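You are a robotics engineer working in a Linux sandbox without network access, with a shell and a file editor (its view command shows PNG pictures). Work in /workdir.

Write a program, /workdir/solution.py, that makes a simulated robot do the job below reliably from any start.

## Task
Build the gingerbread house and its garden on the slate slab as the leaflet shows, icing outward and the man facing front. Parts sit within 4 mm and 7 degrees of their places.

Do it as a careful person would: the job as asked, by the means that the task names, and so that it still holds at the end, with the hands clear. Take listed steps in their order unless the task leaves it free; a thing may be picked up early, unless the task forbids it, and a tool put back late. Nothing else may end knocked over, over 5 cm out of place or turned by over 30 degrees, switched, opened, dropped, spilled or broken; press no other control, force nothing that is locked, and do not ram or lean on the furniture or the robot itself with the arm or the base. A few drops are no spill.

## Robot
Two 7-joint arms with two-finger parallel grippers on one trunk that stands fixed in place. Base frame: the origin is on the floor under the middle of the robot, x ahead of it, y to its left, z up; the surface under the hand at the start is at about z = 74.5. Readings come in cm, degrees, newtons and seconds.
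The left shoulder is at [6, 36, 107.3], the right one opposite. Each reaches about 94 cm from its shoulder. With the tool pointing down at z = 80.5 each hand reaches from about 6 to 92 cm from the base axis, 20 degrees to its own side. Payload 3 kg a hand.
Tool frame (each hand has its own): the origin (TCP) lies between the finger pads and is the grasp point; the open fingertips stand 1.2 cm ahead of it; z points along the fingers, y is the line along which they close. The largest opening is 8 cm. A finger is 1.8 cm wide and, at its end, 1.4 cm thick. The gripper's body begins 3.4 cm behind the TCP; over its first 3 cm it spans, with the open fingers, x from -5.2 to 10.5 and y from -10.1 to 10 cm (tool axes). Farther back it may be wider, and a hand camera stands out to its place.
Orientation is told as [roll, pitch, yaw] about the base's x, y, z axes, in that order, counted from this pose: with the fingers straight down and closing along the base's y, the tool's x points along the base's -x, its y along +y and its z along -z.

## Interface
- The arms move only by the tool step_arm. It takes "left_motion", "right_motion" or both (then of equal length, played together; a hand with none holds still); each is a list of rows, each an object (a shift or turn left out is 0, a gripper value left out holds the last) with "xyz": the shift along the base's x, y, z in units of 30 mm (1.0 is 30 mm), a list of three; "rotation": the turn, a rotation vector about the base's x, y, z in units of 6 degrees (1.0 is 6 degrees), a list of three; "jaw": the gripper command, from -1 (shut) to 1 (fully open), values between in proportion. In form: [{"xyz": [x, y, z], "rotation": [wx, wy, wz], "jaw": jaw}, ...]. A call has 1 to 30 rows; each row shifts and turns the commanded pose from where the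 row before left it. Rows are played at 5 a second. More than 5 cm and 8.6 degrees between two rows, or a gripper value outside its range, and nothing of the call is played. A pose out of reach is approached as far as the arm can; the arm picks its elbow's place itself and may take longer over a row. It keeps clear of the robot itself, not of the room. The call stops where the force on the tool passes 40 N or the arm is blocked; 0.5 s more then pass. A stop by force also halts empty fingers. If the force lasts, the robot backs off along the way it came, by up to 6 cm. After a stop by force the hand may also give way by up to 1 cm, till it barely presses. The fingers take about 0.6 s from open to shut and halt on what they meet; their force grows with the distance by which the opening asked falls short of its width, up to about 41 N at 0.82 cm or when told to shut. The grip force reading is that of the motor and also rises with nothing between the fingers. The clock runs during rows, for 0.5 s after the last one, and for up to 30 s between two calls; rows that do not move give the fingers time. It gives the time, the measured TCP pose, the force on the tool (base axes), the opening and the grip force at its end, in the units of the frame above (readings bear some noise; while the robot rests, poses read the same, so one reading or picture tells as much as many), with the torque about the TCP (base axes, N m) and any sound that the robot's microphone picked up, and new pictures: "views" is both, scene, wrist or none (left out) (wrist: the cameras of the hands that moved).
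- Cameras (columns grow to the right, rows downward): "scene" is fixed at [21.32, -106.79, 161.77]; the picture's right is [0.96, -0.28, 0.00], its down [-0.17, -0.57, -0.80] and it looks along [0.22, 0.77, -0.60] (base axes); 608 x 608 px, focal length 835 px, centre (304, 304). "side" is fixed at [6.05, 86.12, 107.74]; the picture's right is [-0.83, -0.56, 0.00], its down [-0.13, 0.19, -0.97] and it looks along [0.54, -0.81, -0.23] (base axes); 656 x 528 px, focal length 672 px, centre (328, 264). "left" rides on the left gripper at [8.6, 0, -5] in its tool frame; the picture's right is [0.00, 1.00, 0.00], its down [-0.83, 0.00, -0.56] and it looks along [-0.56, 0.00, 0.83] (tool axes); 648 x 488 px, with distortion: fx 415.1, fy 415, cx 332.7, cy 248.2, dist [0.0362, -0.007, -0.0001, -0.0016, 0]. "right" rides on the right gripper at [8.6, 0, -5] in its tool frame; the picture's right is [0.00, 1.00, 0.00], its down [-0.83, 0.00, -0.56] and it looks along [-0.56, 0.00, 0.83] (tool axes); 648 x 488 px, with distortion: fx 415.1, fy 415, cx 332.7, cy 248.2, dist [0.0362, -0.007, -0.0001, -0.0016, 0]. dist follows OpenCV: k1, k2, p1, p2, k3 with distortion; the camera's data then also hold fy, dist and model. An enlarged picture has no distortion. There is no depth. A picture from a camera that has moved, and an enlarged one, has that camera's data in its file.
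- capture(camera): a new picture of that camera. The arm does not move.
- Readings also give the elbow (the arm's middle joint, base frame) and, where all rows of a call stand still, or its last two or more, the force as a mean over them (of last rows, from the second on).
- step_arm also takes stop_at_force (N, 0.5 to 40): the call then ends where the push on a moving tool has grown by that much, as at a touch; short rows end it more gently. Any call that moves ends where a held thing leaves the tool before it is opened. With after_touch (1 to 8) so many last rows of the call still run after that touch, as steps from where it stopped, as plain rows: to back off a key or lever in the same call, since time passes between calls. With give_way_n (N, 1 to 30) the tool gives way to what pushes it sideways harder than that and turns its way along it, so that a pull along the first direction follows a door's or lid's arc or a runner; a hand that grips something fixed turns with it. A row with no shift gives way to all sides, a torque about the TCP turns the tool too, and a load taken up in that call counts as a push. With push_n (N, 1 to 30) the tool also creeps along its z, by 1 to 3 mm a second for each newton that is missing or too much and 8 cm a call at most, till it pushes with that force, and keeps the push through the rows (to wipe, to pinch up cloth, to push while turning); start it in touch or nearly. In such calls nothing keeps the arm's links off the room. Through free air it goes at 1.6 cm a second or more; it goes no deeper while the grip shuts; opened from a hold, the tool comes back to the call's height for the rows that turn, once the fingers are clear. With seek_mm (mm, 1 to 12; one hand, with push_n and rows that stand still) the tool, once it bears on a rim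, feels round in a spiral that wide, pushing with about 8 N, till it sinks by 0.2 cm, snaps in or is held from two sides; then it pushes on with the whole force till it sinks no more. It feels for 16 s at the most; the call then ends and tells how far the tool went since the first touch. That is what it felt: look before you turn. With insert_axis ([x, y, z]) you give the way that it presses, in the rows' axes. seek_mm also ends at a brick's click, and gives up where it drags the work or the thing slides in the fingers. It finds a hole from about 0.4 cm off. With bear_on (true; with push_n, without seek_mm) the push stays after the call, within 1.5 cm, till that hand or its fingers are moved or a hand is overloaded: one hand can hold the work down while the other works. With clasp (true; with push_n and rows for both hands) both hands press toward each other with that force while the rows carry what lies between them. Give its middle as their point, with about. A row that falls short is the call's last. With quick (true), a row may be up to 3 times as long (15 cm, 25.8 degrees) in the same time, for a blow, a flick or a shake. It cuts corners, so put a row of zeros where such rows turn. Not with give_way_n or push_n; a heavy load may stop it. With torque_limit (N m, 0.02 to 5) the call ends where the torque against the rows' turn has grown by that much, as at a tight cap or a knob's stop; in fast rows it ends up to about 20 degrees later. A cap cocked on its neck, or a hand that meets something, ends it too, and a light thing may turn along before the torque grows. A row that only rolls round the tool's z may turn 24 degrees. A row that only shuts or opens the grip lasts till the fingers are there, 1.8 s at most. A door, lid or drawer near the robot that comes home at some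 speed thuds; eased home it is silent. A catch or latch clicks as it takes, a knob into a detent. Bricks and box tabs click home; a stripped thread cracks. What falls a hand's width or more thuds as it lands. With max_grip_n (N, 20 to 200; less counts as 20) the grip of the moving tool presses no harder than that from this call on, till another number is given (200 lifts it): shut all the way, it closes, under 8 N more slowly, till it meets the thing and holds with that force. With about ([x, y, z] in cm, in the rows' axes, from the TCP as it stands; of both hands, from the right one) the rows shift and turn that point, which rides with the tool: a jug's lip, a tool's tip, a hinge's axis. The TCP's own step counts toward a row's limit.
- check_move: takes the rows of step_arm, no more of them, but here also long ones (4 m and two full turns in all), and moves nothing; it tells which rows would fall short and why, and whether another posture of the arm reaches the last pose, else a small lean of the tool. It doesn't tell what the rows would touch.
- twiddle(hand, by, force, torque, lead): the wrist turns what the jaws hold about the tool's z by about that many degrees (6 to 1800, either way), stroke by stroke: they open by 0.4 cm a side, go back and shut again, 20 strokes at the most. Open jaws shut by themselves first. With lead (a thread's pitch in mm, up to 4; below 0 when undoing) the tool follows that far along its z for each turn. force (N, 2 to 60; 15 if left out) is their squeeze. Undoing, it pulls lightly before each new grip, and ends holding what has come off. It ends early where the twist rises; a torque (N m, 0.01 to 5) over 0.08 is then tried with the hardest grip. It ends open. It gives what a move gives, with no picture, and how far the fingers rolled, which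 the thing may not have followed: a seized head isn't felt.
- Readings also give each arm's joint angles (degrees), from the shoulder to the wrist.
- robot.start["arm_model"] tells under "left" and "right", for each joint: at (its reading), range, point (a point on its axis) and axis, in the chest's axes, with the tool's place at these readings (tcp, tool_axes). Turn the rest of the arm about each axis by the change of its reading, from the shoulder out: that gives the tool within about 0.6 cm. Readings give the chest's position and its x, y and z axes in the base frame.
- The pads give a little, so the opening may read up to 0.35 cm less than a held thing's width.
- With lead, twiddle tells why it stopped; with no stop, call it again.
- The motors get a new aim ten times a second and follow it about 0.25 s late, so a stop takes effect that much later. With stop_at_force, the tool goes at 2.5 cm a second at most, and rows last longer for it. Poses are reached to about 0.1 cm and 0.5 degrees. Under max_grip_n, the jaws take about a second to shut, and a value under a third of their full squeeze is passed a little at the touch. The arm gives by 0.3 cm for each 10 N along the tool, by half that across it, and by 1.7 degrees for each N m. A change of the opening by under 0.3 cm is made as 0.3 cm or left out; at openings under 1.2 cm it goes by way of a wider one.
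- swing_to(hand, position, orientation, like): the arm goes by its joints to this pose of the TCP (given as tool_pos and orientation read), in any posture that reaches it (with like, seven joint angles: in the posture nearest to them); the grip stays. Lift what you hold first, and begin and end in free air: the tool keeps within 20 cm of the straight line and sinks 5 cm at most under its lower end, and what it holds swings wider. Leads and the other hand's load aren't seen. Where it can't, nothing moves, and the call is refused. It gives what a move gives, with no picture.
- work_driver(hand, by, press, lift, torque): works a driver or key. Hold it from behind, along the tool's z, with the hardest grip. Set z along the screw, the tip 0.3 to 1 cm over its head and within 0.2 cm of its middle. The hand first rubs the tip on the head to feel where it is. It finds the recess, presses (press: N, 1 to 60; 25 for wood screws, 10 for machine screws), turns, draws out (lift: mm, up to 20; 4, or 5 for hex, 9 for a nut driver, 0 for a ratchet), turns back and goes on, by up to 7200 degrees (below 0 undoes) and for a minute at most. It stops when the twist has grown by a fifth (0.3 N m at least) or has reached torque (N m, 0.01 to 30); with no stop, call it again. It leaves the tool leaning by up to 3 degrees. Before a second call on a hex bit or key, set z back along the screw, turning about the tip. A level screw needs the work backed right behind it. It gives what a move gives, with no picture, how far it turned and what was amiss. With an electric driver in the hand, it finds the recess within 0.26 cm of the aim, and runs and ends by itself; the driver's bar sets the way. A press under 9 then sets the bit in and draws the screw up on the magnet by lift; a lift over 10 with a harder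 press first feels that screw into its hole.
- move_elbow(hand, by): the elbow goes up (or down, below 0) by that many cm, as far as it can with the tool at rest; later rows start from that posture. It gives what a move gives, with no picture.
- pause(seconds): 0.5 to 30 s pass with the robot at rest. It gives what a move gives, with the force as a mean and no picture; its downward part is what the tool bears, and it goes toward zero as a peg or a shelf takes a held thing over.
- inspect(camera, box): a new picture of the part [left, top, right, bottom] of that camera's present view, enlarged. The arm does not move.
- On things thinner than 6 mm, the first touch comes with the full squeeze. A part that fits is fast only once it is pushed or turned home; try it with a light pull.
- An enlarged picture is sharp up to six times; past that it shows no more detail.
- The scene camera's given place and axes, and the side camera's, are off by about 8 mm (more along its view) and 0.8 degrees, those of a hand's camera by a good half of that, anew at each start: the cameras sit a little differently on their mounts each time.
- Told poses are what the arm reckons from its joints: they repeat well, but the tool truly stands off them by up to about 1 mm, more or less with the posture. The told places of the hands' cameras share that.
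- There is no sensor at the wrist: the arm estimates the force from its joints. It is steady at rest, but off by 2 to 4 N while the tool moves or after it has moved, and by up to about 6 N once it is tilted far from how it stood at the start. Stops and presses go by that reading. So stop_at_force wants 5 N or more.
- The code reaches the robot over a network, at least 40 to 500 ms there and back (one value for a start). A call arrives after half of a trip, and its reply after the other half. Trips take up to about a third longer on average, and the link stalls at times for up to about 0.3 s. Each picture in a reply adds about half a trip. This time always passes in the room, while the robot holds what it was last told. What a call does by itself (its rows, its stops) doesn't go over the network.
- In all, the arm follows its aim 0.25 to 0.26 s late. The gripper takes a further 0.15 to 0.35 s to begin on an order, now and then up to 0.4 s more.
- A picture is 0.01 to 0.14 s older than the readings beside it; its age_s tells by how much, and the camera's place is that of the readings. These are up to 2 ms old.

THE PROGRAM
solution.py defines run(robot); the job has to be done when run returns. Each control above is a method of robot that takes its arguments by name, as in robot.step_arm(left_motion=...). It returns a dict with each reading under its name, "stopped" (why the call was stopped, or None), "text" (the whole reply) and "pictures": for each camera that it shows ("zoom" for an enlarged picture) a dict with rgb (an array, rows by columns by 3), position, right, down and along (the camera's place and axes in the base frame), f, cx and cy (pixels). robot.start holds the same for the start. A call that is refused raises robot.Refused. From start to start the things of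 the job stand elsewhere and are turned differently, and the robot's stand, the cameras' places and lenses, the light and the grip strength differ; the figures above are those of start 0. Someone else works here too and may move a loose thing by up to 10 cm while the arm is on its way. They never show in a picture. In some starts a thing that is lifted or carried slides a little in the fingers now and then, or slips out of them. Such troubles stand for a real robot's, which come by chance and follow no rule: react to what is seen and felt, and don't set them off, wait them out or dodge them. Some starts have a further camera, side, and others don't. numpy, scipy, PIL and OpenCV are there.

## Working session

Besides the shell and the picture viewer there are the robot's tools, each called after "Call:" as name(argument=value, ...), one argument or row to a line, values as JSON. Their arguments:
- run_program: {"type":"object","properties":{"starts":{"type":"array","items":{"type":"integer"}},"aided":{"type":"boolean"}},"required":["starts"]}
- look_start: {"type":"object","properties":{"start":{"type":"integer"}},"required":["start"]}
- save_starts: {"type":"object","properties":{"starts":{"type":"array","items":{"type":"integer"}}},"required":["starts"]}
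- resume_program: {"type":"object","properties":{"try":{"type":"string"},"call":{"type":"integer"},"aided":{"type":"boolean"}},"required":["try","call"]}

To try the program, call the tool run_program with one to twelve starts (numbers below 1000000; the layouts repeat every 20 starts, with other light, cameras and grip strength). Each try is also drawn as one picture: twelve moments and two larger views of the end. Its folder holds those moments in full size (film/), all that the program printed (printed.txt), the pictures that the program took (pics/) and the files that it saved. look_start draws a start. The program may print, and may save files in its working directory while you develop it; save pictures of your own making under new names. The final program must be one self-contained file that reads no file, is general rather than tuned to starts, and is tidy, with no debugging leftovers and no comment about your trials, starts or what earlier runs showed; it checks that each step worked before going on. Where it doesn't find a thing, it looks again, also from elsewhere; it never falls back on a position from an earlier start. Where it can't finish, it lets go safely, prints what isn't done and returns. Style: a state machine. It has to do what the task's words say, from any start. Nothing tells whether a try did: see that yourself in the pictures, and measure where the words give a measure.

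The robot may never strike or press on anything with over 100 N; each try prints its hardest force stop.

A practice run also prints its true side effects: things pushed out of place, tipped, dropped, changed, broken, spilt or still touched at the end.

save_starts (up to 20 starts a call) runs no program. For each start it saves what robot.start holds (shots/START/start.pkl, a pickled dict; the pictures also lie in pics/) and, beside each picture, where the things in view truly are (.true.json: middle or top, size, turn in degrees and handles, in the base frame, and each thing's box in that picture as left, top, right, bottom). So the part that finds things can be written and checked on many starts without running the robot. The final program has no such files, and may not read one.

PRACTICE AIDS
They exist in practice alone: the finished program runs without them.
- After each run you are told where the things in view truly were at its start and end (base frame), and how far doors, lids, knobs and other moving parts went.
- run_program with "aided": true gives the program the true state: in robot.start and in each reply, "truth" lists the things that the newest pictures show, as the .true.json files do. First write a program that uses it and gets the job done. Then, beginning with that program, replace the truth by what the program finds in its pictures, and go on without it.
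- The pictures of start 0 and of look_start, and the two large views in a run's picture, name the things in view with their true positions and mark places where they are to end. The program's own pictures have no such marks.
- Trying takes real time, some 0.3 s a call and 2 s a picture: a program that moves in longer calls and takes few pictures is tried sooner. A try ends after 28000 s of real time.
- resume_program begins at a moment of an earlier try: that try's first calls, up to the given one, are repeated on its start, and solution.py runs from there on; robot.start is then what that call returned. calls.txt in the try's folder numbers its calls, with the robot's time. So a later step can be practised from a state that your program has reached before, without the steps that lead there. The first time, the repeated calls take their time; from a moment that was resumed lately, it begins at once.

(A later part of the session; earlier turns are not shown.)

Call:
run_program(
  starts=[20,24,26,28,16,29],
  aided=true,
)

```text
start 20: the program ran to its end; ended at 1050 s after 526 calls; force stops 0; side effects: none; picture: runs/018_start20/film.png
truly, at the start (base frame, cm): slate slab middle [49.8, 3.9, 75.6], turned -84.0 degrees; gingerbread wall middle [42.1, 32.5, 78.3], turned -86.0 degrees; gingerbread door gable middle [56.5, 33.4, 80.9], turned -86.0 degrees; short biscuit tree middle [41.3, 43.9, 78.3], turned -86.0 degrees; tall biscuit tree middle [55.8, 44.9, 79.3], turned -86.0 degrees; gingerbread roof middle [45.2, -22.4, 76.4], turned -87.0 degrees; gingerbread wall middle [49.0, 32.9, 78.3], turned -86.0 degrees; gingerbread plain gable middle [64.5, 33.9, 80.9], turned -86.0 degrees; short biscuit tree middle [48.3, 44.4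, 78.3], turned -86.0 degrees; tall biscuit tree middle [63.8, 45.4, 79.3], turned -86.0 degrees; gingerbread roof middle [40.6, -38.4, 76.4], turned 147.0 degrees; gingerbread man middle [63.2, -21.9, 78.6], turned -87.0 degrees; chocolate biscuit fence middle [63.7, -31.9, 77.0], turned -87.0 degrees; candy stick middle [57.0, -27.3, 76.6], turned 4.0 degrees; first biscuit board middle [53.3, 37.2, 75.3], turned -86.0 degrees; second biscuit board middle [52.5, -28.5, 75.4], turned -87.0 degrees
truly, at the end (base frame, cm): slate slab middle [49.8, 3.9, 75.6], turned -84.0 degrees; gingerbread wall middle [51.8, 8.6, 78.9], turned -174.0 degrees; gingerbread door gable middle [47.8, 3.7, 81.5], turned -84.0 degrees; short biscuit tree middle [52.6, 15.5, 78.9], turned -84.0 degrees; tall biscuit tree middle [52.6, 15.5, 79.9], turned -174.0 degrees; gingerbread roof middle [52.6, 0.6, 85.6], turned -84.0 degrees; gingerbread wall middle [52.7, -0.3, 78.9], turned 6.0 degrees; gingerbread plain gable middle [56.7, 4.6, 81.5], turned 96.0 degrees; short biscuit tree middle [54.9, -6.9, 78.9], turned -84.0 degrees; tall biscuit tree middle [54.9, -6.8, 79.9], turned -174.0 degrees; gingerbread roof middle [51.9, 7.7, 85.6], turned 96.0 degrees; gingerbread man middle [41.9, 11.7, 79.2], turned -84.0 degrees; chocolate biscuit fence middle [43.7, -5.2, 77.6], turned 96.0 degrees; candy stick middle [52.2, 4.2, 87.7], turned 96.0 degrees; first biscuit board middle [53.3, 37.2, 75.3], turned -86.0 degrees
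scenario trouble the fingers did not close on the fence
The house and its garden are built.

start 24: the program ran to its end; ended at 2383 s after 1080 calls; force stops 0; side effects: none; picture: runs/018_start24/film.png
truly, at the start (base frame, cm): slate slab middle [49.4, 8.3, 75.6], turned -93.0 degrees; gingerbread wall middle [35.1, 36.8, 78.3], turned -92.0 degrees; gingerbread door gable middle [49.6, 36.2, 80.9], turned -92.0 degrees; short biscuit tree middle [35.5, 48.2, 78.3], turned -92.0 degrees; tall biscuit tree middle [50.0, 47.7, 79.3], turned -92.0 degrees; gingerbread roof middle [36.8, -15.1, 76.4], turned 103.0 degrees; gingerbread wall middle [42.1, 36.5, 78.3], turned -92.0 degrees; gingerbread plain gable middle [57.6, 35.9, 80.9], turned -92.0 degrees; short biscuit tree middle [42.5, 48.0, 78.3], turned -92.0 degrees; tall biscuit tree middle [58.0, 47.4, 79.3], turned -92.0 degrees; gingerbread roof middle [36.5, -34.5, 76.4], turned 39.0 degrees; gingerbread man middle [58.0, -17.5, 78.6], turned -90.0 degrees; chocolate biscuit fence middle [58.0, -27.5, 77.0], turned -90.0 degrees; candy stick middle [51.5, -22.5, 76.6], turned 1.0 degrees; first biscuit board middle [46.7, 40.3, 75.3], turned -92.0 degrees; gingerbread leaflet middle [82.9, 11.6, 87.8], turned -107.0 degrees
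truly, at the end (base frame, cm): slate slab middle [49.4, 8.3, 75.6], turned -93.0 degrees; gingerbread wall middle [52.1, 12.6, 78.9], turned 177.0 degrees; gingerbread door gable middle [47.4, 8.4, 81.5], turned -93.0 degrees; short biscuit tree middle [54.1, 19.3, 78.9], turned -93.0 degrees; tall biscuit tree middle [69.9, 15.9, 74.8], turned 106.0 degrees; gingerbread roof middle [51.7, 4.6, 85.6], turned 87.0 degrees; gingerbread wall middle [51.7, 3.6, 78.9], turned -3.0 degrees; gingerbread plain gable middle [56.4, 7.9, 81.5], turned 87.0 degrees; short biscuit tree middle [52.8, -3.3, 78.9], turned 87.0 degrees; tall biscuit tree middle [54.1, 19.3, 79.9], turned 177.0 degrees; gingerbread roof middle [52.1, 11.7, 85.6], turned -93.0 degrees; gingerbread man middle [66.6, 5.3, 74.8], turned -132.0 degrees; chocolate biscuit fence middle [58.0, -27.5, 77.0], turned -90.0 degrees; candy stick middle [52.0, 8.1, 87.7], turned 87.0 degrees; first biscuit board middle [46.7, 40.3, 75.3], turned -92.0 degrees
DRAG tall tree planned [3. 0. 0.] 0.0 got [ 2.89 -0.1   0.02] [-166.39  -68.02   -0.71]
DRAG tall tree planned [2.6 1.5 0. ] 0.0 got None None
DRAG man planned [2.6 1.5 0. ] 0.0 got [ 2.73  0.87 -0.41] [ 0.6  -1.58  0.07]
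DRAG man planned [0. 3. 0.] 0.0 got [ 0.24  3.18 -0.39] [ 0.65 -1.07 -0.57]
[locate] Trouble: the tall tree is not seen where it was
[locate] Trouble: the tall tree is not seen where it was
[locate] Trouble: the tall tree is not seen where it was
[locate] Trouble: the tall tree is not seen where it was
[locate] Trouble: the tall tree is not seen where it was
[locate] Trouble: the tall tree is not seen where it was
[locate] Trouble: the tall tree is not seen where it was
[locate] Trouble: the tall tree is not seen where it was
[locate] Trouble: the tall tree is not seen where it was
[locate] Trouble: the tall tree is not seen where it was
[locate] Trouble: the tall tree is not seen where it was
[locate] Trouble: the tall tree is not seen where it was
[locate] Trouble: the tall tree is not seen where it was
[locate] Trouble: the tall tree is not seen where it was
[locate] Trouble: the tall tree is not seen where it was
Not done: right tall tree, man, fence.

start 26: the program ran to its end; ended at 1547 s after 810 calls; force stops 0; side effects: none; picture: runs/018_start26/film.png
truly, at the start (base frame, cm): slate slab middle [52.5, 4.7, 75.6], turned -90.0 degrees; gingerbread wall middle [39.7, 30.6, 78.3], turned -87.0 degrees; gingerbread door gable middle [54.1, 31.4, 80.9], turned -87.0 degrees; short biscuit tree middle [39.0, 42.1, 78.3], turned -87.0 degrees; tall biscuit tree middle [53.5, 42.9, 79.3], turned -87.0 degrees; gingerbread roof middle [41.0, -22.7, 76.4], turned -135.0 degrees; gingerbread wall middle [46.7, 31.0, 78.3], turned -87.0 degrees; gingerbread plain gable middle [62.1, 31.8, 80.9], turned -87.0 degrees; short biscuit tree middle [46.0, 42.5, 78.3], turned -87.0 degrees; tall biscuit tree middle [61.5, 43.3, 79.3],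 turned -87.0 degrees; gingerbread roof middle [46.7, -39.3, 76.4], turned 89.0 degrees; gingerbread man middle [63.1, -23.3, 78.6], turned -91.0 degrees; chocolate biscuit fence middle [62.9, -33.3, 77.0], turned -91.0 degrees; candy stick middle [56.5, -28.1, 76.6], turned 0.0 degrees; first biscuit board middle [50.9, 35.2, 75.3], turned -87.0 degrees; second biscuit board middle [52.0, -29.0, 75.4], turned -91.0 degrees
truly, at the end (base frame, cm): slate slab middle [52.4, 4.7, 75.6], turned -89.0 degrees; gingerbread wall middle [54.8, 9.2, 78.9], turned -180.0 degrees; gingerbread door gable middle [50.3, 4.7, 81.5], turned -89.0 degrees; short biscuit tree middle [56.3, 15.9, 78.9], turned 91.0 degrees; tall biscuit tree middle [56.3, 15.9, 79.9], turned -179.0 degrees; gingerbread roof middle [54.9, 8.3, 85.6], turned 90.0 degrees; gingerbread wall middle [54.9, 0.2, 78.9], turned 0.0 degrees; gingerbread plain gable middle [59.4, 4.7, 81.5], turned 90.0 degrees; short biscuit tree middle [56.5, -6.6, 78.9], turned 90.0 degrees; tall biscuit tree middle [56.5, -6.6, 79.9], turned 180.0 degrees; gingerbread roof middle [54.9, 1.2, 85.6], turned 90.0 degrees; gingerbread man middle [45.3, 13.1, 79.2], turned -89.0 degrees; chocolate biscuit fence middle [45.5, -3.9, 77.6], turned 90.0 degrees; candy stick middle [54.9, 4.7, 87.8], turned -90.0 degrees; first biscuit board middle [50.9, 35.5, 75.3], turned -86.0 degrees
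DRAG wall planned [0. 3. 0.] 0.0 got [ 0.07  2.98 -0.08] [-0.36 -0.12  0.2 ]
DRAG wall planned [ 0. -5.  0.] 0.0 got [ 0.06 -4.83 -0.14] [-0.22 -0.35  0.03]
DRAG door gable planned [0. 3. 0.] 0.0 got [ 0.06  2.85 -0.04] [-0.21 -0.3   3.59]
DRAG door gable planned [0. 3. 0.] 0.0 got [ 0.04  2.75 -0.05] [-0.22 -0.38  0.8 ]
[grasp] Trouble: the fingers met something at the wall
[locate] Trouble: the man is not seen where it was
The house and its garden are built.

start 28: the program ran to its end; ended at 2295 s after 990 calls; force stops 0; side effects: none; picture: runs/018_start28/film.png
truly, at the start (base frame, cm): slate slab middle [52.9, -5.1, 75.6], turned -88.0 degrees; gingerbread wall middle [41.9, 21.8, 78.3], turned -92.0 degrees; gingerbread door gable middle [56.4, 21.2, 80.9], turned -92.0 degrees; short biscuit tree middle [42.3, 33.3, 78.3], turned -92.0 degrees; tall biscuit tree middle [56.8, 32.7, 79.3], turned -92.0 degrees; gingerbread roof middle [43.2, -30.9, 76.4], turned -95.0 degrees; gingerbread wall middle [48.9, 21.5, 78.3], turned -92.0 degrees; gingerbread plain gable middle [64.4, 21.0, 80.9], turned -92.0 degrees; short biscuit tree middle [49.3, 33.0, 78.3], turned -92.0 degrees; tall biscuit tree middle [64.8, 32.4, 79.3], turned -92.0 degrees; gingerbread roof middle [42.3, -41.9, 76.4], turned -95.0 degrees; gingerbread man middle [61.1, -32.9, 78.6], turned -95.0 degrees; chocolate biscuit fence middle [60.3, -42.9, 77.0], turned -95.0 degrees; candy stick middle [54.2, -37.4, 76.6], turned -7.0 degrees; first biscuit board middle [53.5, 25.3, 75.3], turned -92.0 degrees; gingerbread leaflet middle [86.7, -12.6, 87.8], turned -90.0 degrees
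truly, at the end (base frame, cm): slate slab middle [52.9, -5.1, 75.6], turned -88.0 degrees; gingerbread wall middle [55.2, -0.5, 78.9], turned -178.0 degrees; gingerbread door gable middle [50.9, -5.3, 81.5], turned -88.0 degrees; short biscuit tree middle [56.5, 6.4, 78.9], turned 92.0 degrees; tall biscuit tree middle [72.3, -8.2, 74.8], turned 51.0 degrees; gingerbread roof middle [55.6, -8.6, 85.6], turned -88.0 degrees; gingerbread wall middle [55.6, -9.5, 78.9], turned 2.0 degrees; gingerbread plain gable middle [59.9, -4.9, 81.5], turned 92.0 degrees; short biscuit tree middle [57.3, -16.2, 78.9], turned -88.0 degrees; tall biscuit tree middle [56.6, 6.5, 79.9], turned 2.0 degrees; gingerbread roof middle [45.6, -29.2, 76.4], turned 141.0 degrees; gingerbread man middle [61.1, -32.9, 78.6], turned -95.0 degrees; chocolate biscuit fence middle [60.3, -42.9, 77.0], turned -95.0 degrees; candy stick middle [55.9, 0.4, 83.1], turned 92.0 degrees; second biscuit board middle [49.7, -38.0, 75.4], turned -95.0 degrees
DRAG tall tree planned [2.6 1.5 0. ] 0.0 got [ 2.66  1.43 -0.04] [ 143.66 -108.28    0.75]
DRAG tall tree planned [1.5 2.6 0. ] 0.0 got [1.08 1.92 0.01] [ 141.73 -110.81    0.25]
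[carry] Trouble: the door gable slipped out of the fingers
[decide] Trouble: no grip fits the plain gable
[locate] Trouble: the short tree is not seen where it was
[drag] Trouble: the fingers met something at the tall tree
[insert] Trouble: the roof does not go in
[insert] Trouble: the roof does not go in
[insert] Trouble: the roof does not go in
[release] Trouble: the right hand does not come free
[insert] Trouble: the roof does not go in
[insert] Trouble: the roof does not go in
[insert] Trouble: the roof does not go in
[insert] Trouble: the roof does not go in
Not done: left roof, candy stick, left short tree, right tall tree, man, fence.

start 16: the program ran to its end; ended at 991 s after 601 calls; force stops 0; side effects: none; picture: runs/018_start16/film.png
truly, at the start (base frame, cm): slate slab middle [41.4, -11.6, 75.6], turned -85.0 degrees; gingerbread wall middle [28.4, 16.7, 78.3], turned -89.0 degrees; gingerbread door gable middle [42.9, 16.8, 80.9], turned -89.0 degrees; short biscuit tree middle [28.3, 28.2, 78.3], turned -89.0 degrees; tall biscuit tree middle [42.8, 28.3, 79.3], turned -89.0 degrees; gingerbread roof middle [35.3, -37.0, 76.4], turned -101.0 degrees; gingerbread wall middle [35.4, 16.8, 78.3], turned -89.0 degrees; gingerbread plain gable middle [50.9, 16.9, 80.9], turned -89.0 degrees; short biscuit tree middle [35.3, 28.3, 78.3], turned -89.0 degrees; tall biscuit tree middle [50.8, 28.4, 79.3], turned -89.0 degrees; gingerbread roof middle [35.8, -50.1, 76.4], turned 174.0 degrees; gingerbread man middle [52.9, -40.9, 78.6], turned -101.0 degrees; chocolate biscuit fence middle [51.0, -50.7, 77.0], turned -101.0 degrees; candy stick middle [45.5, -44.6, 76.6], turned -12.0 degrees; gingerbread leaflet middle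 [75.2, -12.3, 87.8], turned -85.0 degrees; first biscuit board middle [39.9, 20.8, 75.3], turned -89.0 degrees
truly, at the end (base frame, cm): slate slab middle [41.4, -11.6, 75.6], turned -85.0 degrees; gingerbread wall middle [43.6, -6.9, 78.9], turned -175.0 degrees; gingerbread door gable middle [39.4, -11.8, 81.5], turned -85.0 degrees; short biscuit tree middle [44.5, 0.0, 78.9], turned 95.0 degrees; tall biscuit tree middle [44.5, 0.1, 79.9], turned 5.0 degrees; gingerbread roof middle [43.7, -7.9, 85.6], turned -85.0 degrees; gingerbread wall middle [44.3, -15.8, 78.9], turned 5.0 degrees; gingerbread plain gable middle [48.4, -11.1, 81.5], turned 95.0 degrees; short biscuit tree middle [46.4, -22.4, 78.9], turned -85.0 degrees; tall biscuit tree middle [46.3, -22.5, 79.9], turned 5.0 degrees; gingerbread roof middle [44.2, -15.0, 85.6], turned -85.0 degrees; gingerbread man middle [33.7, -3.6, 79.2], turned -85.0 degrees; chocolate biscuit fence middle [35.2, -20.6, 77.6], turned 95.0 degrees; candy stick middle [44.0, -11.4, 87.7], turned 95.0 degrees; second biscuit board middle [41.0, -44.7, 75.4], turned -101.0 degrees
scenario trouble the right arm finds no clear way
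scenario trouble the fingers did not close on the fence
[grasp] Trouble: the fingers met something at the roof
The house and its garden are built.

start 29: the program ran to its end; ended at 1096 s after 595 calls; force stops 0; side effects: none; picture: runs/018_start29/film.png
truly, at the start (base frame, cm): slate slab middle [51.0, 3.4, 75.6], turned -99.0 degrees; gingerbread wall middle [41.9, 32.3, 78.3], turned -90.0 degrees; gingerbread door gable middle [56.4, 32.4, 80.9], turned -90.0 degrees; short biscuit tree middle [41.8, 43.8, 78.3], turned -90.0 degrees; tall biscuit tree middle [56.3, 43.9, 79.3], turned -90.0 degrees; gingerbread roof middle [40.7, -20.5, 76.4], turned 80.0 degrees; gingerbread wall middle [48.9, 32.3, 78.3], turned -90.0 degrees; gingerbread plain gable middle [64.4, 32.4, 80.9], turned -90.0 degrees; short biscuit tree middle [48.8, 43.8, 78.3], turned -90.0 degrees; tall biscuit tree middle [64.3, 43.9, 79.3], turned -90.0 degrees; gingerbread roof middle [46.5, -39.8, 76.4], turned 104.0 degrees; gingerbread man middle [63.2, -23.2, 78.6], turned -93.0 degrees; chocolate biscuit fence middle [62.7, -33.2, 77.0], turned -93.0 degrees; candy stick middle [56.5, -27.9, 76.6], turned -1.0 degrees; first biscuit board middle [53.4, 36.3, 75.3], turned -90.0 degrees; second biscuit board middle [51.9, -28.7, 75.4], turned -93.0 degrees
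truly, at the end (base frame, cm): slate slab middle [51.0, 3.4, 75.6], turned -99.0 degrees; gingerbread wall middle [54.2, 7.4, 78.9], turned 171.0 degrees; gingerbread door gable middle [49.0, 3.7, 81.5], turned -99.0 degrees; short biscuit tree middle [56.7, 13.9, 78.9], turned -99.0 degrees; tall biscuit tree middle [56.7, 13.8, 79.9], turned 171.0 degrees; gingerbread roof middle [54.0, 6.5, 85.6], turned -99.0 degrees; gingerbread wall middle [52.7, -1.5, 78.9], turned -9.0 degrees; gingerbread plain gable middle [57.9, 2.2, 81.5], turned 81.0 degrees; short biscuit tree middle [53.2, -8.4, 78.9], turned -99.0 degrees; tall biscuit tree middle [53.2, -8.3, 79.9], turned 171.0 degrees; gingerbread roof middle [53.0, -0.6, 85.6], turned 81.0 degrees; gingerbread man middle [45.4, 12.8, 79.2], turned -99.0 degrees; chocolate biscuit fence middle [42.9, -3.9, 77.6], turned 81.0 degrees; candy stick middle [53.6, 3.0, 87.7], turned 81.0 degrees; first biscuit board middle [53.4, 36.3, 75.3], turned -90.0 degrees
truly, parts that move: pink mailer left front ear turns from 90 (shut) to 0 (open) degrees: -0 at the start, -0 to -0 on the way, -0 at the end; pink mailer left outer wall turns from 90 (shut) to 0 (open) degrees: -0 at the start, -0 to -0 on the way, -0 at the end
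scenario trouble the wall slipped out of the fingers
DRAG door gable planned [3. 0. 0.] 0.0 got [ 1.63 -0.1  -0.73] [-1.46 -7.4   0.16]
DRAG door gable planned [0. 3. 0.] 0.0 got [ 0.04  2.93 -0.09] [-0.01  0.4  -0.05]
The house and its garden are built.
```

```bash
cd /workdir && grep -v "fit#.* slab" runs/018_start24/trace.txt | awk '/^(choose|scan) \[right tall tree/{f=1} f' | grep -v "fit#.*\(stick\|short tree\|fence\| man\|roof\|wall\|gable\)" | head -70 | cut -c1-200
```

```text
scan [right tall tree] call 522 t 1016.5 real 1317
   identify#317 v[189, 190, 191, 192] 0/1 3s 
   fit#319 tall tree v[189, 190, 191, 192] agree 0.52 seen 278 [-0.02 -0.08  0.04  0.1   0.08 -0.13]
   identify#328 v[193, 194, 195, 196] 1/1 2s tall tree [68.3 10.9 77.1] up [-0.   -0.85  0.53]
   fit#330 tall tree v[193, 194, 195, 196] agree 0.00 seen 0 [0. 0. 0. 0. 0. 0.]
   fit#332 tall tree v[193, 194, 195, 196] agree 0.43 seen 159 [ 0.01  0.   -0.09  1.57 -2.15  0.99]
choose [right tall tree] call 541 t 1064.1 real 1362
locate [right tall tree] call 541 t 1064.1 real 1362
   fit#337 tall tree v[198] agree 0.03 seen 174 [0.14 0.04 0.18 0.22 0.47 1.23]
   fit#339 tall tree v[200] agree 0.06 seen 180 [ 0.15  0.1   0.13  1.93  0.79 -0.36]
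   fit#341 tall tree v[202] agree 0.03 seen 174 [ 0.14 -0.07  0.01 -0.46  0.3  -1.42]
>> Trouble: the tall tree is not seen where it was
recover [right tall tree] call 551 t 1083.8 real 1380
search [right tall tree] call 552 t 1083.8 real 1383
   identify#346 v[203, 204, 205, 206] 0/1 4s 
   fit#348 tall tree v[203, 204, 205, 206] agree 0.59 seen 387 [-0.03 -0.04 -0.04 -0.07 -0.12 -0.  ]
choose [right tall tree] call 561 t 1106.8 real 1404
scan [right tall tree] call 561 t 1106.8 real 1404
   identify#357 v[207, 208, 209, 210] 0/1 2s 
   fit#359 tall tree v[207, 208, 209, 210] agree 0.52 seen 284 [-0.01 -0.08  0.02  0.11  0.07 -0.02]
   identify#368 v[211, 212, 213, 214] 1/1 2s tall tree [67.5 12.1 76.4] up [0.31 0.84 0.45]
   fit#370 tall tree v[211, 212, 213, 214] agree 0.00 seen 0 [0. 0. 0. 0. 0. 0.]
   fit#373 tall tree v[211, 212, 213, 214] agree 0.46 seen 153 [ 0.05  0.12 -0.13  2.44 -0.2  -0.6 ]
choose [right tall tree] call 578 t 1154.9 real 1445
locate [right tall tree] call 578 t 1154.9 real 1445
   fit#377 tall tree v[216] agree 0.05 seen 172 [-0.08 -0.24  0.41 -2.34 -0.97  0.7 ]
   fit#379 tall tree v[218] agree 0.02 seen 172 [-0.14  0.43  0.02  1.65  0.86  1.07]
   fit#381 tall tree v[220] agree 0.07 seen 172 [ 0.05  0.76  0.02 -1.47 -1.47  0.09]
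>> Trouble: the tall tree is not seen where it was
recover [right tall tree] call 588 t 1171.6 real 1461
search [right tall tree] call 589 t 1171.6 real 1463
   identify#386 v[221, 222, 223, 224] 0/1 3s 
   fit#388 tall tree v[221, 222, 223, 224] agree 0.58 seen 392 [-0.02 -0.05 -0.03 -0.05 -0.02  0.02]
choose [right tall tree] call 598 t 1195.8 real 1482
scan [right tall tree] call 598 t 1195.8 real 1482
   identify#397 v[225, 226, 227, 228] 0/1 2s 
   fit#399 tall tree v[225, 226, 227, 228] agree 0.52 seen 285 [-0.01 -0.07  0.03  0.07  0.05 -0.05]
   identify#408 v[229, 230, 231, 232] 1/1 2s tall tree [67.8 10.6 77.3] up [ 0.03 -0.84  0.54]
   fit#410 tall tree v[229, 230, 231, 232] agree 0.00 seen 0 [0. 0. 0. 0. 0. 0.]
   fit#412 tall tree v[229, 230, 231, 232] agree 0.42 seen 150 [ 0.03  0.07 -0.13  2.1  -1.95  0.37]
choose [right tall tree] call 615 t 1243.5 real 1523
locate [right tall tree] call 615 t 1243.5 real 1523
   fit#417 tall tree v[234] agree 0.03 seen 172 [ 0.4   0.35  0.19  0.48 -0.7   0.2 ]
   fit#419 tall tree v[236] agree 0.05 seen 185 [-0.09  0.11 -0.05 -0.34 -3.78 -2.79]
   fit#421 tall tree v[238] agree 0.02 seen 176 [-0.06  0.15  0.    0.98 -0.43 -4.79]
>> Trouble: the tall tree is not seen where it was
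recover [right tall tree] call 625 t 1263.4 real 1540
search [right tall tree] call 626 t 1263.4 real 1542
   identify#426 v[239, 240, 241, 242] 0/1 4s 
   fit#428 tall tree v[239, 240, 241, 242] agree 0.58 seen 384 [-0.03 -0.04 -0.04 -0.11 -0.06 -0.07]
choose [right tall tree] call 635 t 1286.7 real 1562
scan [right tall tree] call 635 t 1286.7 real 1562
   identify#437 v[243, 244, 245, 246] 0/1 2s 
   fit#439 tall tree v[243, 244, 245, 246] agree 0.52 seen 281 [-0.01 -0.08  0.04  0.02  0.01  0.08]
   identify#448 v[247, 248, 249, 250] 1/1 2s tall tree [67.4 11.6 76.6] up [-0.17 -0.84  0.51]
   fit#450 tall tree v[247, 248, 249, 250] agree 0.00 seen 0 [0. 0. 0. 0. 0. 0.]
   fit#453 tall tree v[247, 248, 249, 250] agree 0.49 seen 145 [-0.03 -0.13  0.04  2.56  0.02 -0.33]
choose [right tall tree] call 652 t 1335.2 real 1606
locate [right tall tree] call 652 t 1335.2 real 1606
   fit#457 tall tree v[252] agree 0.06 seen 174 [ 0.47  0.05  0.47 -2.44 -1.53  1.5 ]
   fit#459 tall tree v[254] agree 0.04 seen 180 [ 0.17 -0.02  0.09  1.74 -0.69  1.81]
   fit#461 tall tree v[256] agree 0.07 seen 168 [ 0.5  -0.14  0.38 -1.2  -1.26  1.44]
>> Trouble: the tall tree is not seen where it was
recover [right tall tree] call 662 t 1353.4 real 1622
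search [right tall tree] call 663 t 1353.4 real 1625
   identify#466 v[257, 258, 259, 260] 0/1 4s 
   fit#468 tall tree v[257, 258, 259, 260] agree 0.58 seen 391 [-0.02 -0.04 -0.03 -0.09 -0.08  0.14]
choose [right tall tree] call 672 t 1376.9 real 1644
scan [right tall tree] call 672 t 1376.9 real 1644
   identify#477 v[261, 262, 263, 264] 0/1 2s 
```

```bash
cd /workdir && grep -v "fit#" runs/018_start28/trace.txt | awk '/slipped/{f=1} f' | grep -v "^\(reach\|lift\|check\|release\|recover\)" | head -150 | cut -c1-230
```

```text
>> Trouble: the door gable slipped out of the fingers
search [door gable] call 223 t 532.3 real 644
   identify#164 v[75, 76, 77, 78] 0/1 6s 
   identify#181 v[75, 76, 77, 78] 2/2 10s door gable [55.  5. 84.] up [ 0.54 -0.03  0.84]; wall [55.3 -1.1 78.9] up [ 0.   -0.24  0.97]
choose [door gable] call 232 t 559.5 real 681
locate [left wall] call 232 t 559.5 real 681
decide [left wall] call 236 t 585.0 real 700
   fetch left [0.13 0.   9.22] w 0.7 tilt 3 False drop 0.0 cost 1.1 10s
grasp [left wall] call 240 t 604.0 real 723
   closed 0.67
carry [left wall] call 245 t 613.0 real 732
put_down [left wall] call 245 t 613.0 real 732
   STOP left stopped in row 13 (left hand): the force on the tool changed by as much as was asked; the  [] [0.1, 2.3, 0.2] left to go [-0.07 -0.02 -1.97] w 0.67
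search [left wall] call 250 t 624.5 real 748
   identify#209 v[83, 84, 85, 86] 1/1 6s door gable [38.  10.5 75.8] up [-0.03  0.99 -0.17]
choose [left wall] call 259 t 648.9 real 780
locate [left wall] call 259 t 648.9 real 780
decide [left wall] call 263 t 666.5 real 795
   transfer right [0.   0.   5.65] w 0.7 tilt 13 0 drop 0.05 cost 2.3 2s
grasp [left wall] call 266 t 675.3 real 802
   closed 0.63
carry [left wall] call 271 t 684.6 real 811
   setting right [ 0.   -0.    5.65] w 0.63 tilt 12 0 drop 0.05 cost 0.1 0s
align [left wall] call 278 t 693.8 real 829
insert [left wall] call 279 t 697.4 real 831
   SHORT right [0.32 0.24] [ 35.2  31.3   0.6 114.7  -0.2  33.4  33.3] 
   SHORT right [0.44 0.33] [ 35.3  31.3   0.5 114.8  -0.3  33.2  33.5] 
   force right [-5.1, -1.4, 7.2]
>> The left wall is in its place.
choose [left wall] call 290 t 710.0 real 856
locate [door gable] call 290 t 710.0 real 856
decide [door gable] call 294 t 719.5 real 865
   transfer NO PLAN 0s
   relay left [-3.8   0.92  2.15] w 4.8 tilt 6 False drop 0.0 cost 5.3 16s
grasp [door gable] call 297 t 740.5 real 895
   closed 4.61
carry [door gable] call 302 t 749.9 real 903
   setting NO PLAN 0s
present [door gable] call 302 t 749.9 real 903
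   handover right [0.   0.   9.25] w 0.7 tilt 100 52 drop 0.05 cost 0.2 1s
   handover right [0.   0.   9.25] w 0.7 tilt 52 52 drop 0.05 cost 0.2 1s
grasp [door gable] call 312 t 772.1 real 935
   closed 0.69
take_over [door gable] call 316 t 776.7 real 944
carry [door gable] call 319 t 791.2 real 960
   setting right [-0.   -0.    9.25] w 0.69 tilt 53 0 drop 0.05 cost 0.1 0s
align [door gable] call 325 t 801.0 real 981
insert [door gable] call 326 t 804.5 real 983
>> The door gable is in its place.
choose [door gable] call 338 t 821.4 real 1013
locate [plain gable] call 338 t 821.4 real 1014
decide [plain gable] call 343 t 832.5 real 1022
   transfer NO PLAN 0s
   relay NO PLAN 0s
   fetch NO PLAN 0s
   dragging Plan(cost=inf, arm=None, grip=None, goal=None, drop=0.0) 8s
>> Trouble: no grip fits the plain gable
search [plain gable] call 344 t 832.5 real 1037
   identify#250 v[120, 121, 122, 123] 1/1 5s plain gable [68.   3.2 75.5] up [-0.01  0.99  0.13]
choose [plain gable] call 352 t 866.9 real 1062
locate [plain gable] call 352 t 866.9 real 1062
decide [plain gable] call 355 t 876.3 real 1069
   transfer NO PLAN 0s
   relay NO PLAN 0s
   fetch NO PLAN 0s
   dragging ('left', 'tilt', 0, array([0., 8., 0.]), np.float64(0.0)) 6s
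drag [plain gable] call 355 t 876.3 real 1075
   closed 0.0
   STOP left stopped in row 6 (left hand): the force on the tool changed by as much as was asked; the c [] [-0.1, 0.5, 0.4] left to go [-0.07  0.04 -0.83] w 0.0
   SHORT left [0.34 0.33] [21.6 40.3  0.3 99.1  0.1 40.4 21.7] 
search [plain gable] call 362 t 902.5 real 1099
   SHORT left [0.34 0.33] [21.5 30.5  0.4 99.1  0.1 50.2 21.8] 
   identify#273 v[127, 128, 129, 130] 1/1 4s plain gable [68.2  9.7 75.5] up [-0.    0.99  0.13]
   identify#288 v[127, 128, 129, 130] 1/1 2s tall tree [47.7 38.2 79.2] up [ 0.   -0.01  1.  ]
choose [plain gable] call 371 t 924.9 real 1124
locate [plain gable] call 371 t 924.9 real 1124
decide [plain gable] call 374 t 935.5 real 1132
   transfer NO PLAN 0s
   relay left [-6.32  0.82  3.64] w 7.05 tilt 30 False drop 0.0 cost 9.1 2s
grasp [plain gable] call 378 t 945.0 real 1141
   closed 6.71
carry [plain gable] call 383 t 954.4 real 1149
   setting NO PLAN 0s
present [plain gable] call 383 t 954.4 real 1149
   handover right [0.06 0.   9.24] w 0.7 tilt 83 45 drop 0.05 cost 0.3 1s
   REFUSED swing_to it found no way there; nothing moved
   handover right [0.06 0.   9.24] w 0.7 tilt 47 47 drop 0.05 cost 0.3 1s
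grasp [plain gable] call 395 t 977.7 real 1184
   closed 0.64
take_over [plain gable] call 399 t 982.2 real 1193
carry [plain gable] call 402 t 998.2 real 1212
   setting right [0.06 0.   9.24] w 0.64 tilt 46 15 drop 0.05 cost 0.2 0s
align [plain gable] call 408 t 1009.8 real 1233
insert [plain gable] call 409 t 1013.4 real 1235
>> The plain gable is in its place.
choose [plain gable] call 421 t 1029.8 real 1264
locate [left roof] call 421 t 1029.8 real 1264
decide [left roof] call 425 t 1038.2 real 1271
   transfer right [-0.43  0.    2.24] w 1.7 tilt 30 10 drop 0.05 cost 1.6 1s
grasp [left roof] call 428 t 1044.4 real 1277
   closed 1.67
carry [left roof] call 433 t 1054.7 real 1287
   setting right [-0.42 -0.    2.24] w 1.67 tilt 30 10 drop 0.05 cost 0.2 0s
align [left roof] call 440 t 1067.4 real 1307
insert [left roof] call 441 t 1071.1 real 1309
>> The left roof is in its place.
choose [left roof] call 452 t 1083.3 real 1330
locate [right roof] call 452 t 1083.3 real 1330
decide [right roof] call 455 t 1090.1 real 1338
   transfer right [-0.22 -0.    2.32] w 1.7 tilt 15 25 drop 0.05 cost 1.6 1s
grasp [right roof] call 458 t 1096.7 real 1343
   closed 1.67
carry [right roof] call 463 t 1106.4 real 1352
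   setting right [-0.22 -0.    2.32] w 1.67 tilt 15 25 drop 0.05 cost 0.4 0s
align [right roof] call 470 t 1115.8 real 1368
insert [right roof] call 471 t 1119.3 real 1370
>> The right roof is in its place.
choose [right roof] call 482 t 1131.5 real 1388
locate [candy stick] call 482 t 1131.5 real 1388
decide [candy stick] call 485 t 1138.0 real 1394
   transfer right [-0.  -0.   0.8] w 1.0 tilt 0 0 drop 0.05 cost 1.5 1s
grasp [candy stick] call 488 t 1143.5 real 1399
   closed 0.9
carry [candy stick] call 493 t 1152.9 real 1407
   setting right [-0.  -0.   0.8] w 0.9 tilt 0 0 drop 0.05 cost 0.7 0s
align [candy stick] call 501 t 1167.1 real 1427
insert [candy stick] call 502 t 1170.8 real 1429
   SHORT right [0.27 0.18] [ 31.5  20.9   0.6 119.6   0.2  39.7  29.9] 
>> The candy stick is in its place.
choose [candy stick] call 513 t 1183.1 real 1450
locate [left short tree] call 513 t 1183.1 real 1450
decide [left short tree] call 523 t 1200.8 real 1466
   transfer left [-0.92  0.    4.42] w 0.7 tilt 30 30 drop 0.05 cost 3.3 8s
grasp [left short tree] call 527 t 1219.1 real 1485
   closed 0.66
carry [left short tree] call 532 t 1228.2 real 1493
   setting left [-0.92 -0.    4.42] w 0.66 tilt 30 30 drop 0.05 cost 0.5 0s
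align [left short tree] call 540 t 1243.3 real 1525
insert [left short tree] call 541 t 1247.0 real 1527
>> The left short tree is in its place.
choose [left short tree] call 552 t 1259.4 real 1549
locate [right short tree] call 552 t 1259.4 real 1549
>> Trouble: the short tree is not seen where it was
search [right short tree] call 564 t 1286.3 real 1573
   identify#374 v[211, 212, 213, 214] 1/1 3s short tree [48.2 34.6 78.2] up [-0.  0.  1.]
   identify#383 v[211, 212, 213, 214] 1/1 3s tall tree [63.8 35.4 79.2] up [-0.  0.  1.]
choose [right short tree] call 573 t 1314.6 real 1598
locate [right short tree] call 573 t 1314.6 real 1598
decide [right short tree] call 576 t 1325.8 real 1608
   transfer left [0.74 0.   5.04] w 0.7 tilt 15 15 drop 0.05 cost 2.9 5s
```

```bash
cd /workdir && grep -v "fit#" runs/018_start28/trace.txt | awk '/right short tree\] call 576/{f=1} f' | grep -v "^\(reach\|lift\|check\|release\|recover\|choose\)" | head -120 | cut -c1-230; ls runs/018_start28/film
```

```text
decide [right short tree] call 576 t 1325.8 real 1608
   transfer left [0.74 0.   5.04] w 0.7 tilt 15 15 drop 0.05 cost 2.9 5s
grasp [right short tree] call 580 t 1340.8 real 1623
   closed 0.66
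carry [right short tree] call 585 t 1350.0 real 1631
   setting left [0.74 0.   5.04] w 0.66 tilt 15 15 drop 0.05 cost 0.2 0s
align [right short tree] call 592 t 1366.6 real 1661
insert [right short tree] call 593 t 1370.2 real 1663
>> The right short tree is in its place.
locate [left tall tree] call 604 t 1382.5 real 1686
decide [left tall tree] call 608 t 1391.2 real 1693
   transfer left [0.   0.   4.95] w 3.6 tilt 0 0 drop 0.05 cost 3.3 6s
grasp [left tall tree] call 612 t 1404.5 real 1707
   closed 3.3
carry [left tall tree] call 617 t 1414.0 real 1714
   setting left [-0.   -0.    4.95] w 3.3 tilt 0 0 drop 0.05 cost 0.1 0s
align [left tall tree] call 624 t 1425.6 real 1730
insert [left tall tree] call 625 t 1429.3 real 1732
>> The left tall tree is in its place.
locate [right tall tree] call 637 t 1445.8 real 1754
decide [right tall tree] call 642 t 1455.4 real 1762
   transfer NO PLAN 0s
   relay NO PLAN 0s
   fetch NO PLAN 0s
   dragging ('left', 'tilt', 25, array([-4.  , -6.93,  0.  ]), np.float64(0.0)) 44s
drag [right tall tree] call 642 t 1455.4 real 1806
   closed 0.0
   STOP left stopped in row 8 (left hand): the arm was blocked (forearm on something outside); the comm [] [-1.1, 1.3, 2.7] left to go [-0.24  0.8  -1.73] w 0.0
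>> Trouble: the fingers met something at the tall tree
   SHORT left [0.32 0.21] [  34.    57.3    1.7   77.8  -20.5   21.9 -148. ] 
search [right tall tree] call 650 t 1507.4 real 1846
   SHORT left [0.34 0.27] [  33.4   53.7    2.6   79.6  -20.5   23.9 -148.5] 
locate [candy stick] call 660 t 1532.7 real 1866
decide [candy stick] call 663 t 1537.5 real 1871
   transfer NO PLAN 0s
   relay NO PLAN 0s
   fetch NO PLAN 0s
   dragging ('left', 'tilt', 25, array([4.  , 6.93, 0.  ]), np.float64(0.0)) 10s
drag [candy stick] call 663 t 1537.5 real 1882
   closed 0.0
   STOP left stopped in row 5 (left hand): the force on the tool changed by as much as was asked; the c [] [-1.0, 1.6, 1.7] left to go [ 0.05 -0.42 -1.13] w 0.0
   SHORT left [3.8 0.1] [ 26.   28.7   5.7 115.9  42.5  24.3 -89.2] 
search [candy stick] call 671 t 1571.4 real 1907
   identify#433 v[251, 252, 253, 254] 1/1 3s stick [55.7 27.9 75.8] up [ 0.19 -0.15  0.97]
   identify#443 v[251, 252, 253, 254] 1/1 4s roof [55.4 -1.1 85.8] up [-0.76  0.    0.65]
locate [left roof] call 681 t 1593.7 real 1932
decide [left roof] call 684 t 1606.7 real 1942
   transfer right [-0.43  0.    2.24] w 1.7 tilt 19 10 drop 0.05 cost 1.7 0s
grasp [left roof] call 687 t 1613.1 real 1947
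   closed 1.67
carry [left roof] call 692 t 1622.9 real 1960
   setting right [-0.42 -0.    2.24] w 1.67 tilt 19 10 drop 0.05 cost 0.2 0s
align [left roof] call 699 t 1630.9 real 1973
insert [left roof] call 700 t 1634.5 real 1975
   STOP right stopped in row 10 (right hand): the force on the tool changed by as much as was asked; the [] [-0.8, 0.5, -3.1] left to go [ 0.01  0.   -0.41] w 1.67
   SHORT right [0.31 0.3 ] [ 39.8  29.9  -0.9 105.9 -17.1  55.9 -41.9] 
   SHORT right [0.39 0.36] [ 39.9  30.   -0.9 105.9 -17.1  55.8 -41.8] 
>> Trouble: the roof does not go in
search [left roof] call 713 t 1654.4 real 2025
carry [left roof] call 713 t 1654.4 real 2025
   setting right [-0.23  0.01  2.29] w 1.67 tilt 10 27 drop 0.05 cost 0.4 0s
align [left roof] call 721 t 1667.2 real 2046
insert [left roof] call 722 t 1670.8 real 2049
   STOP right stopped in row 10 (right hand): the force on the tool changed by as much as was asked; the [] [0.6, 2.7, 1.0] left to go [-0.05 -0.08 -0.3 ] w 1.67
   SHORT right [0.34 0.12] [ 45.5  37.2  -2.5  94.9 -26.4  73.4 -33.4] 
   SHORT right [0.37 0.21] [ 45.5  37.4  -2.5  94.8 -26.5  73.3 -33.3] 
   force right [-2.1, 2.9, 7.8]
>> Trouble: the roof does not go in
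search [left roof] call 735 t 1691.1 real 2099
carry [left roof] call 735 t 1691.1 real 2099
   setting right [-0.    0.07  2.22] w 1.67 tilt 26 45 drop 0.05 cost 0.9 0s
align [left roof] call 742 t 1698.0 real 2111
insert [left roof] call 743 t 1701.6 real 2113
   SHORT right [0.25 0.11] [ 45.   41.9   0.4  88.4 -31.6  83.1 -29.4] 
   force right [-2.4, 1.0, 7.1]
   SHORT right [0.35 0.23] [ 45.   42.1   0.5  88.2 -31.5  83.  -29.3] 
   force right [-2.6, 1.5, 7.4]
   SHORT right [0.26 0.64] [ 48.2  47.6  -1.5  80.4 -33.   93.  -27. ] 
   SHORT right [0.37 0.8 ] [ 48.1  47.8  -1.5  80.1 -32.9  93.  -27.1] 
   force right [-1.7, 4.9, 7.7]
   SHORT right [0.46 0.8 ] [ 48.1  48.1  -1.5  79.8 -32.9  93.1 -27.3] 
   force right [-2.9, 3.2, 9.3]
>> Trouble: the roof does not go in
search [left roof] call 757 t 1723.1 real 2169
put_down [left roof] call 757 t 1723.1 real 2169
   STOP right stopped in row 14 (right hand): the force on the tool changed by as much as was asked; the [] [-2.6, 0.5, 0.1] left to go [-0.03  0.05 -1.55] w 1.67
search [left roof] call 763 t 1739.8 real 2188
   identify#512 v[286, 287, 288, 289] 1/1 5s roof [ 45.7 -29.7  76.3] up [-0.  0.  1.]
locate [left roof] call 772 t 1764.9 real 2214
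decide [left roof] call 775 t 1775.5 real 2223
   transfer right [-0.   -0.22  2.32] w 1.7 tilt 15 42 drop 0.05 cost 2.1 1s
grasp [left roof] call 778 t 1782.1 real 2229
   closed 1.67
carry [left roof] call 783 t 1792.0 real 2238
   setting right [-0.   -0.22  2.32] w 1.67 tilt 15 42 drop 0.05 cost 0.8 0s
align [left roof] call 790 t 1809.2 real 2263
insert [left roof] call 791 t 1812.8 real 2265
   STOP right stopped in row 11 (right hand): the force on the tool changed by as much as was asked; the [] [-0.6, 1.4, 1.4] left to go [-0.01 -0.07 -0.55] w 1.67
   SHORT right [0.56 0.42] [  45.5   35.9    1.8   99.7  -44.2   72.3 -115.7] 
   force right [-3.1, 4.6, 11.1]
   SHORT right [0.63 0.51] [  45.5   36.     1.9   99.7  -44.2   72.2 -115.5] 
   force right [-2.1, 5.9, 13.7]
   SHORT right [0.72 0.71] [  47.2   35.4    3.2   96.4  -42.6   77.3 -116.6] 
>> Trouble: the right hand does not come free
search [left roof] call 805 t 1831.7 real 2305
   identify#540 v[303, 304, 305, 306] 3/3 23s roof [55.4  4.1 79.3] up [-0.95  0.01 -0.32]; tall tree [56.9  6.6 80.2] up [-0.05  0.    1.  ]; short tree [56.9  6.5 78.9] up [ 0.03 -0.11  0.99]
locate [left roof] call 814 t 1859.5 real 2347
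decide [left roof] call 818 t 1892.6 real 2371
   transfer NO PLAN 0s
   relay right [-1.04  4.86  0.35] w 0.7 tilt 28 False drop 0.0 cost 4.8 29s
grasp [left roof] call 823 t 1934.7 real 2427
   closed 0.67
carry [left roof] call 828 t 1943.7 real 2439
   setting NO PLAN 0s
present [left roof] call 828 t 1943.7 real 2439
   handover left [-0.   -0.22  2.32] w 1.7 tilt 114 47 drop 0.05 cost 1.1 7s
   handover left [-0.   -0.22  2.32] w 1.7 tilt 47 47 drop 0.05 cost 1.1 6s
grasp [left roof] call 839 t 1983.0 real 2529
   closed 1.71
take_over [left roof] call 843 t 1987.5 real 2540
00_0s.png
01_54s.png
02_128s.png
03_213s.png
04_354s.png
05_549s.png
06_779s.png
07_1018s.png
08_1257s.png
09_1568s.png
10_1929s.png
11_2295s.png
```

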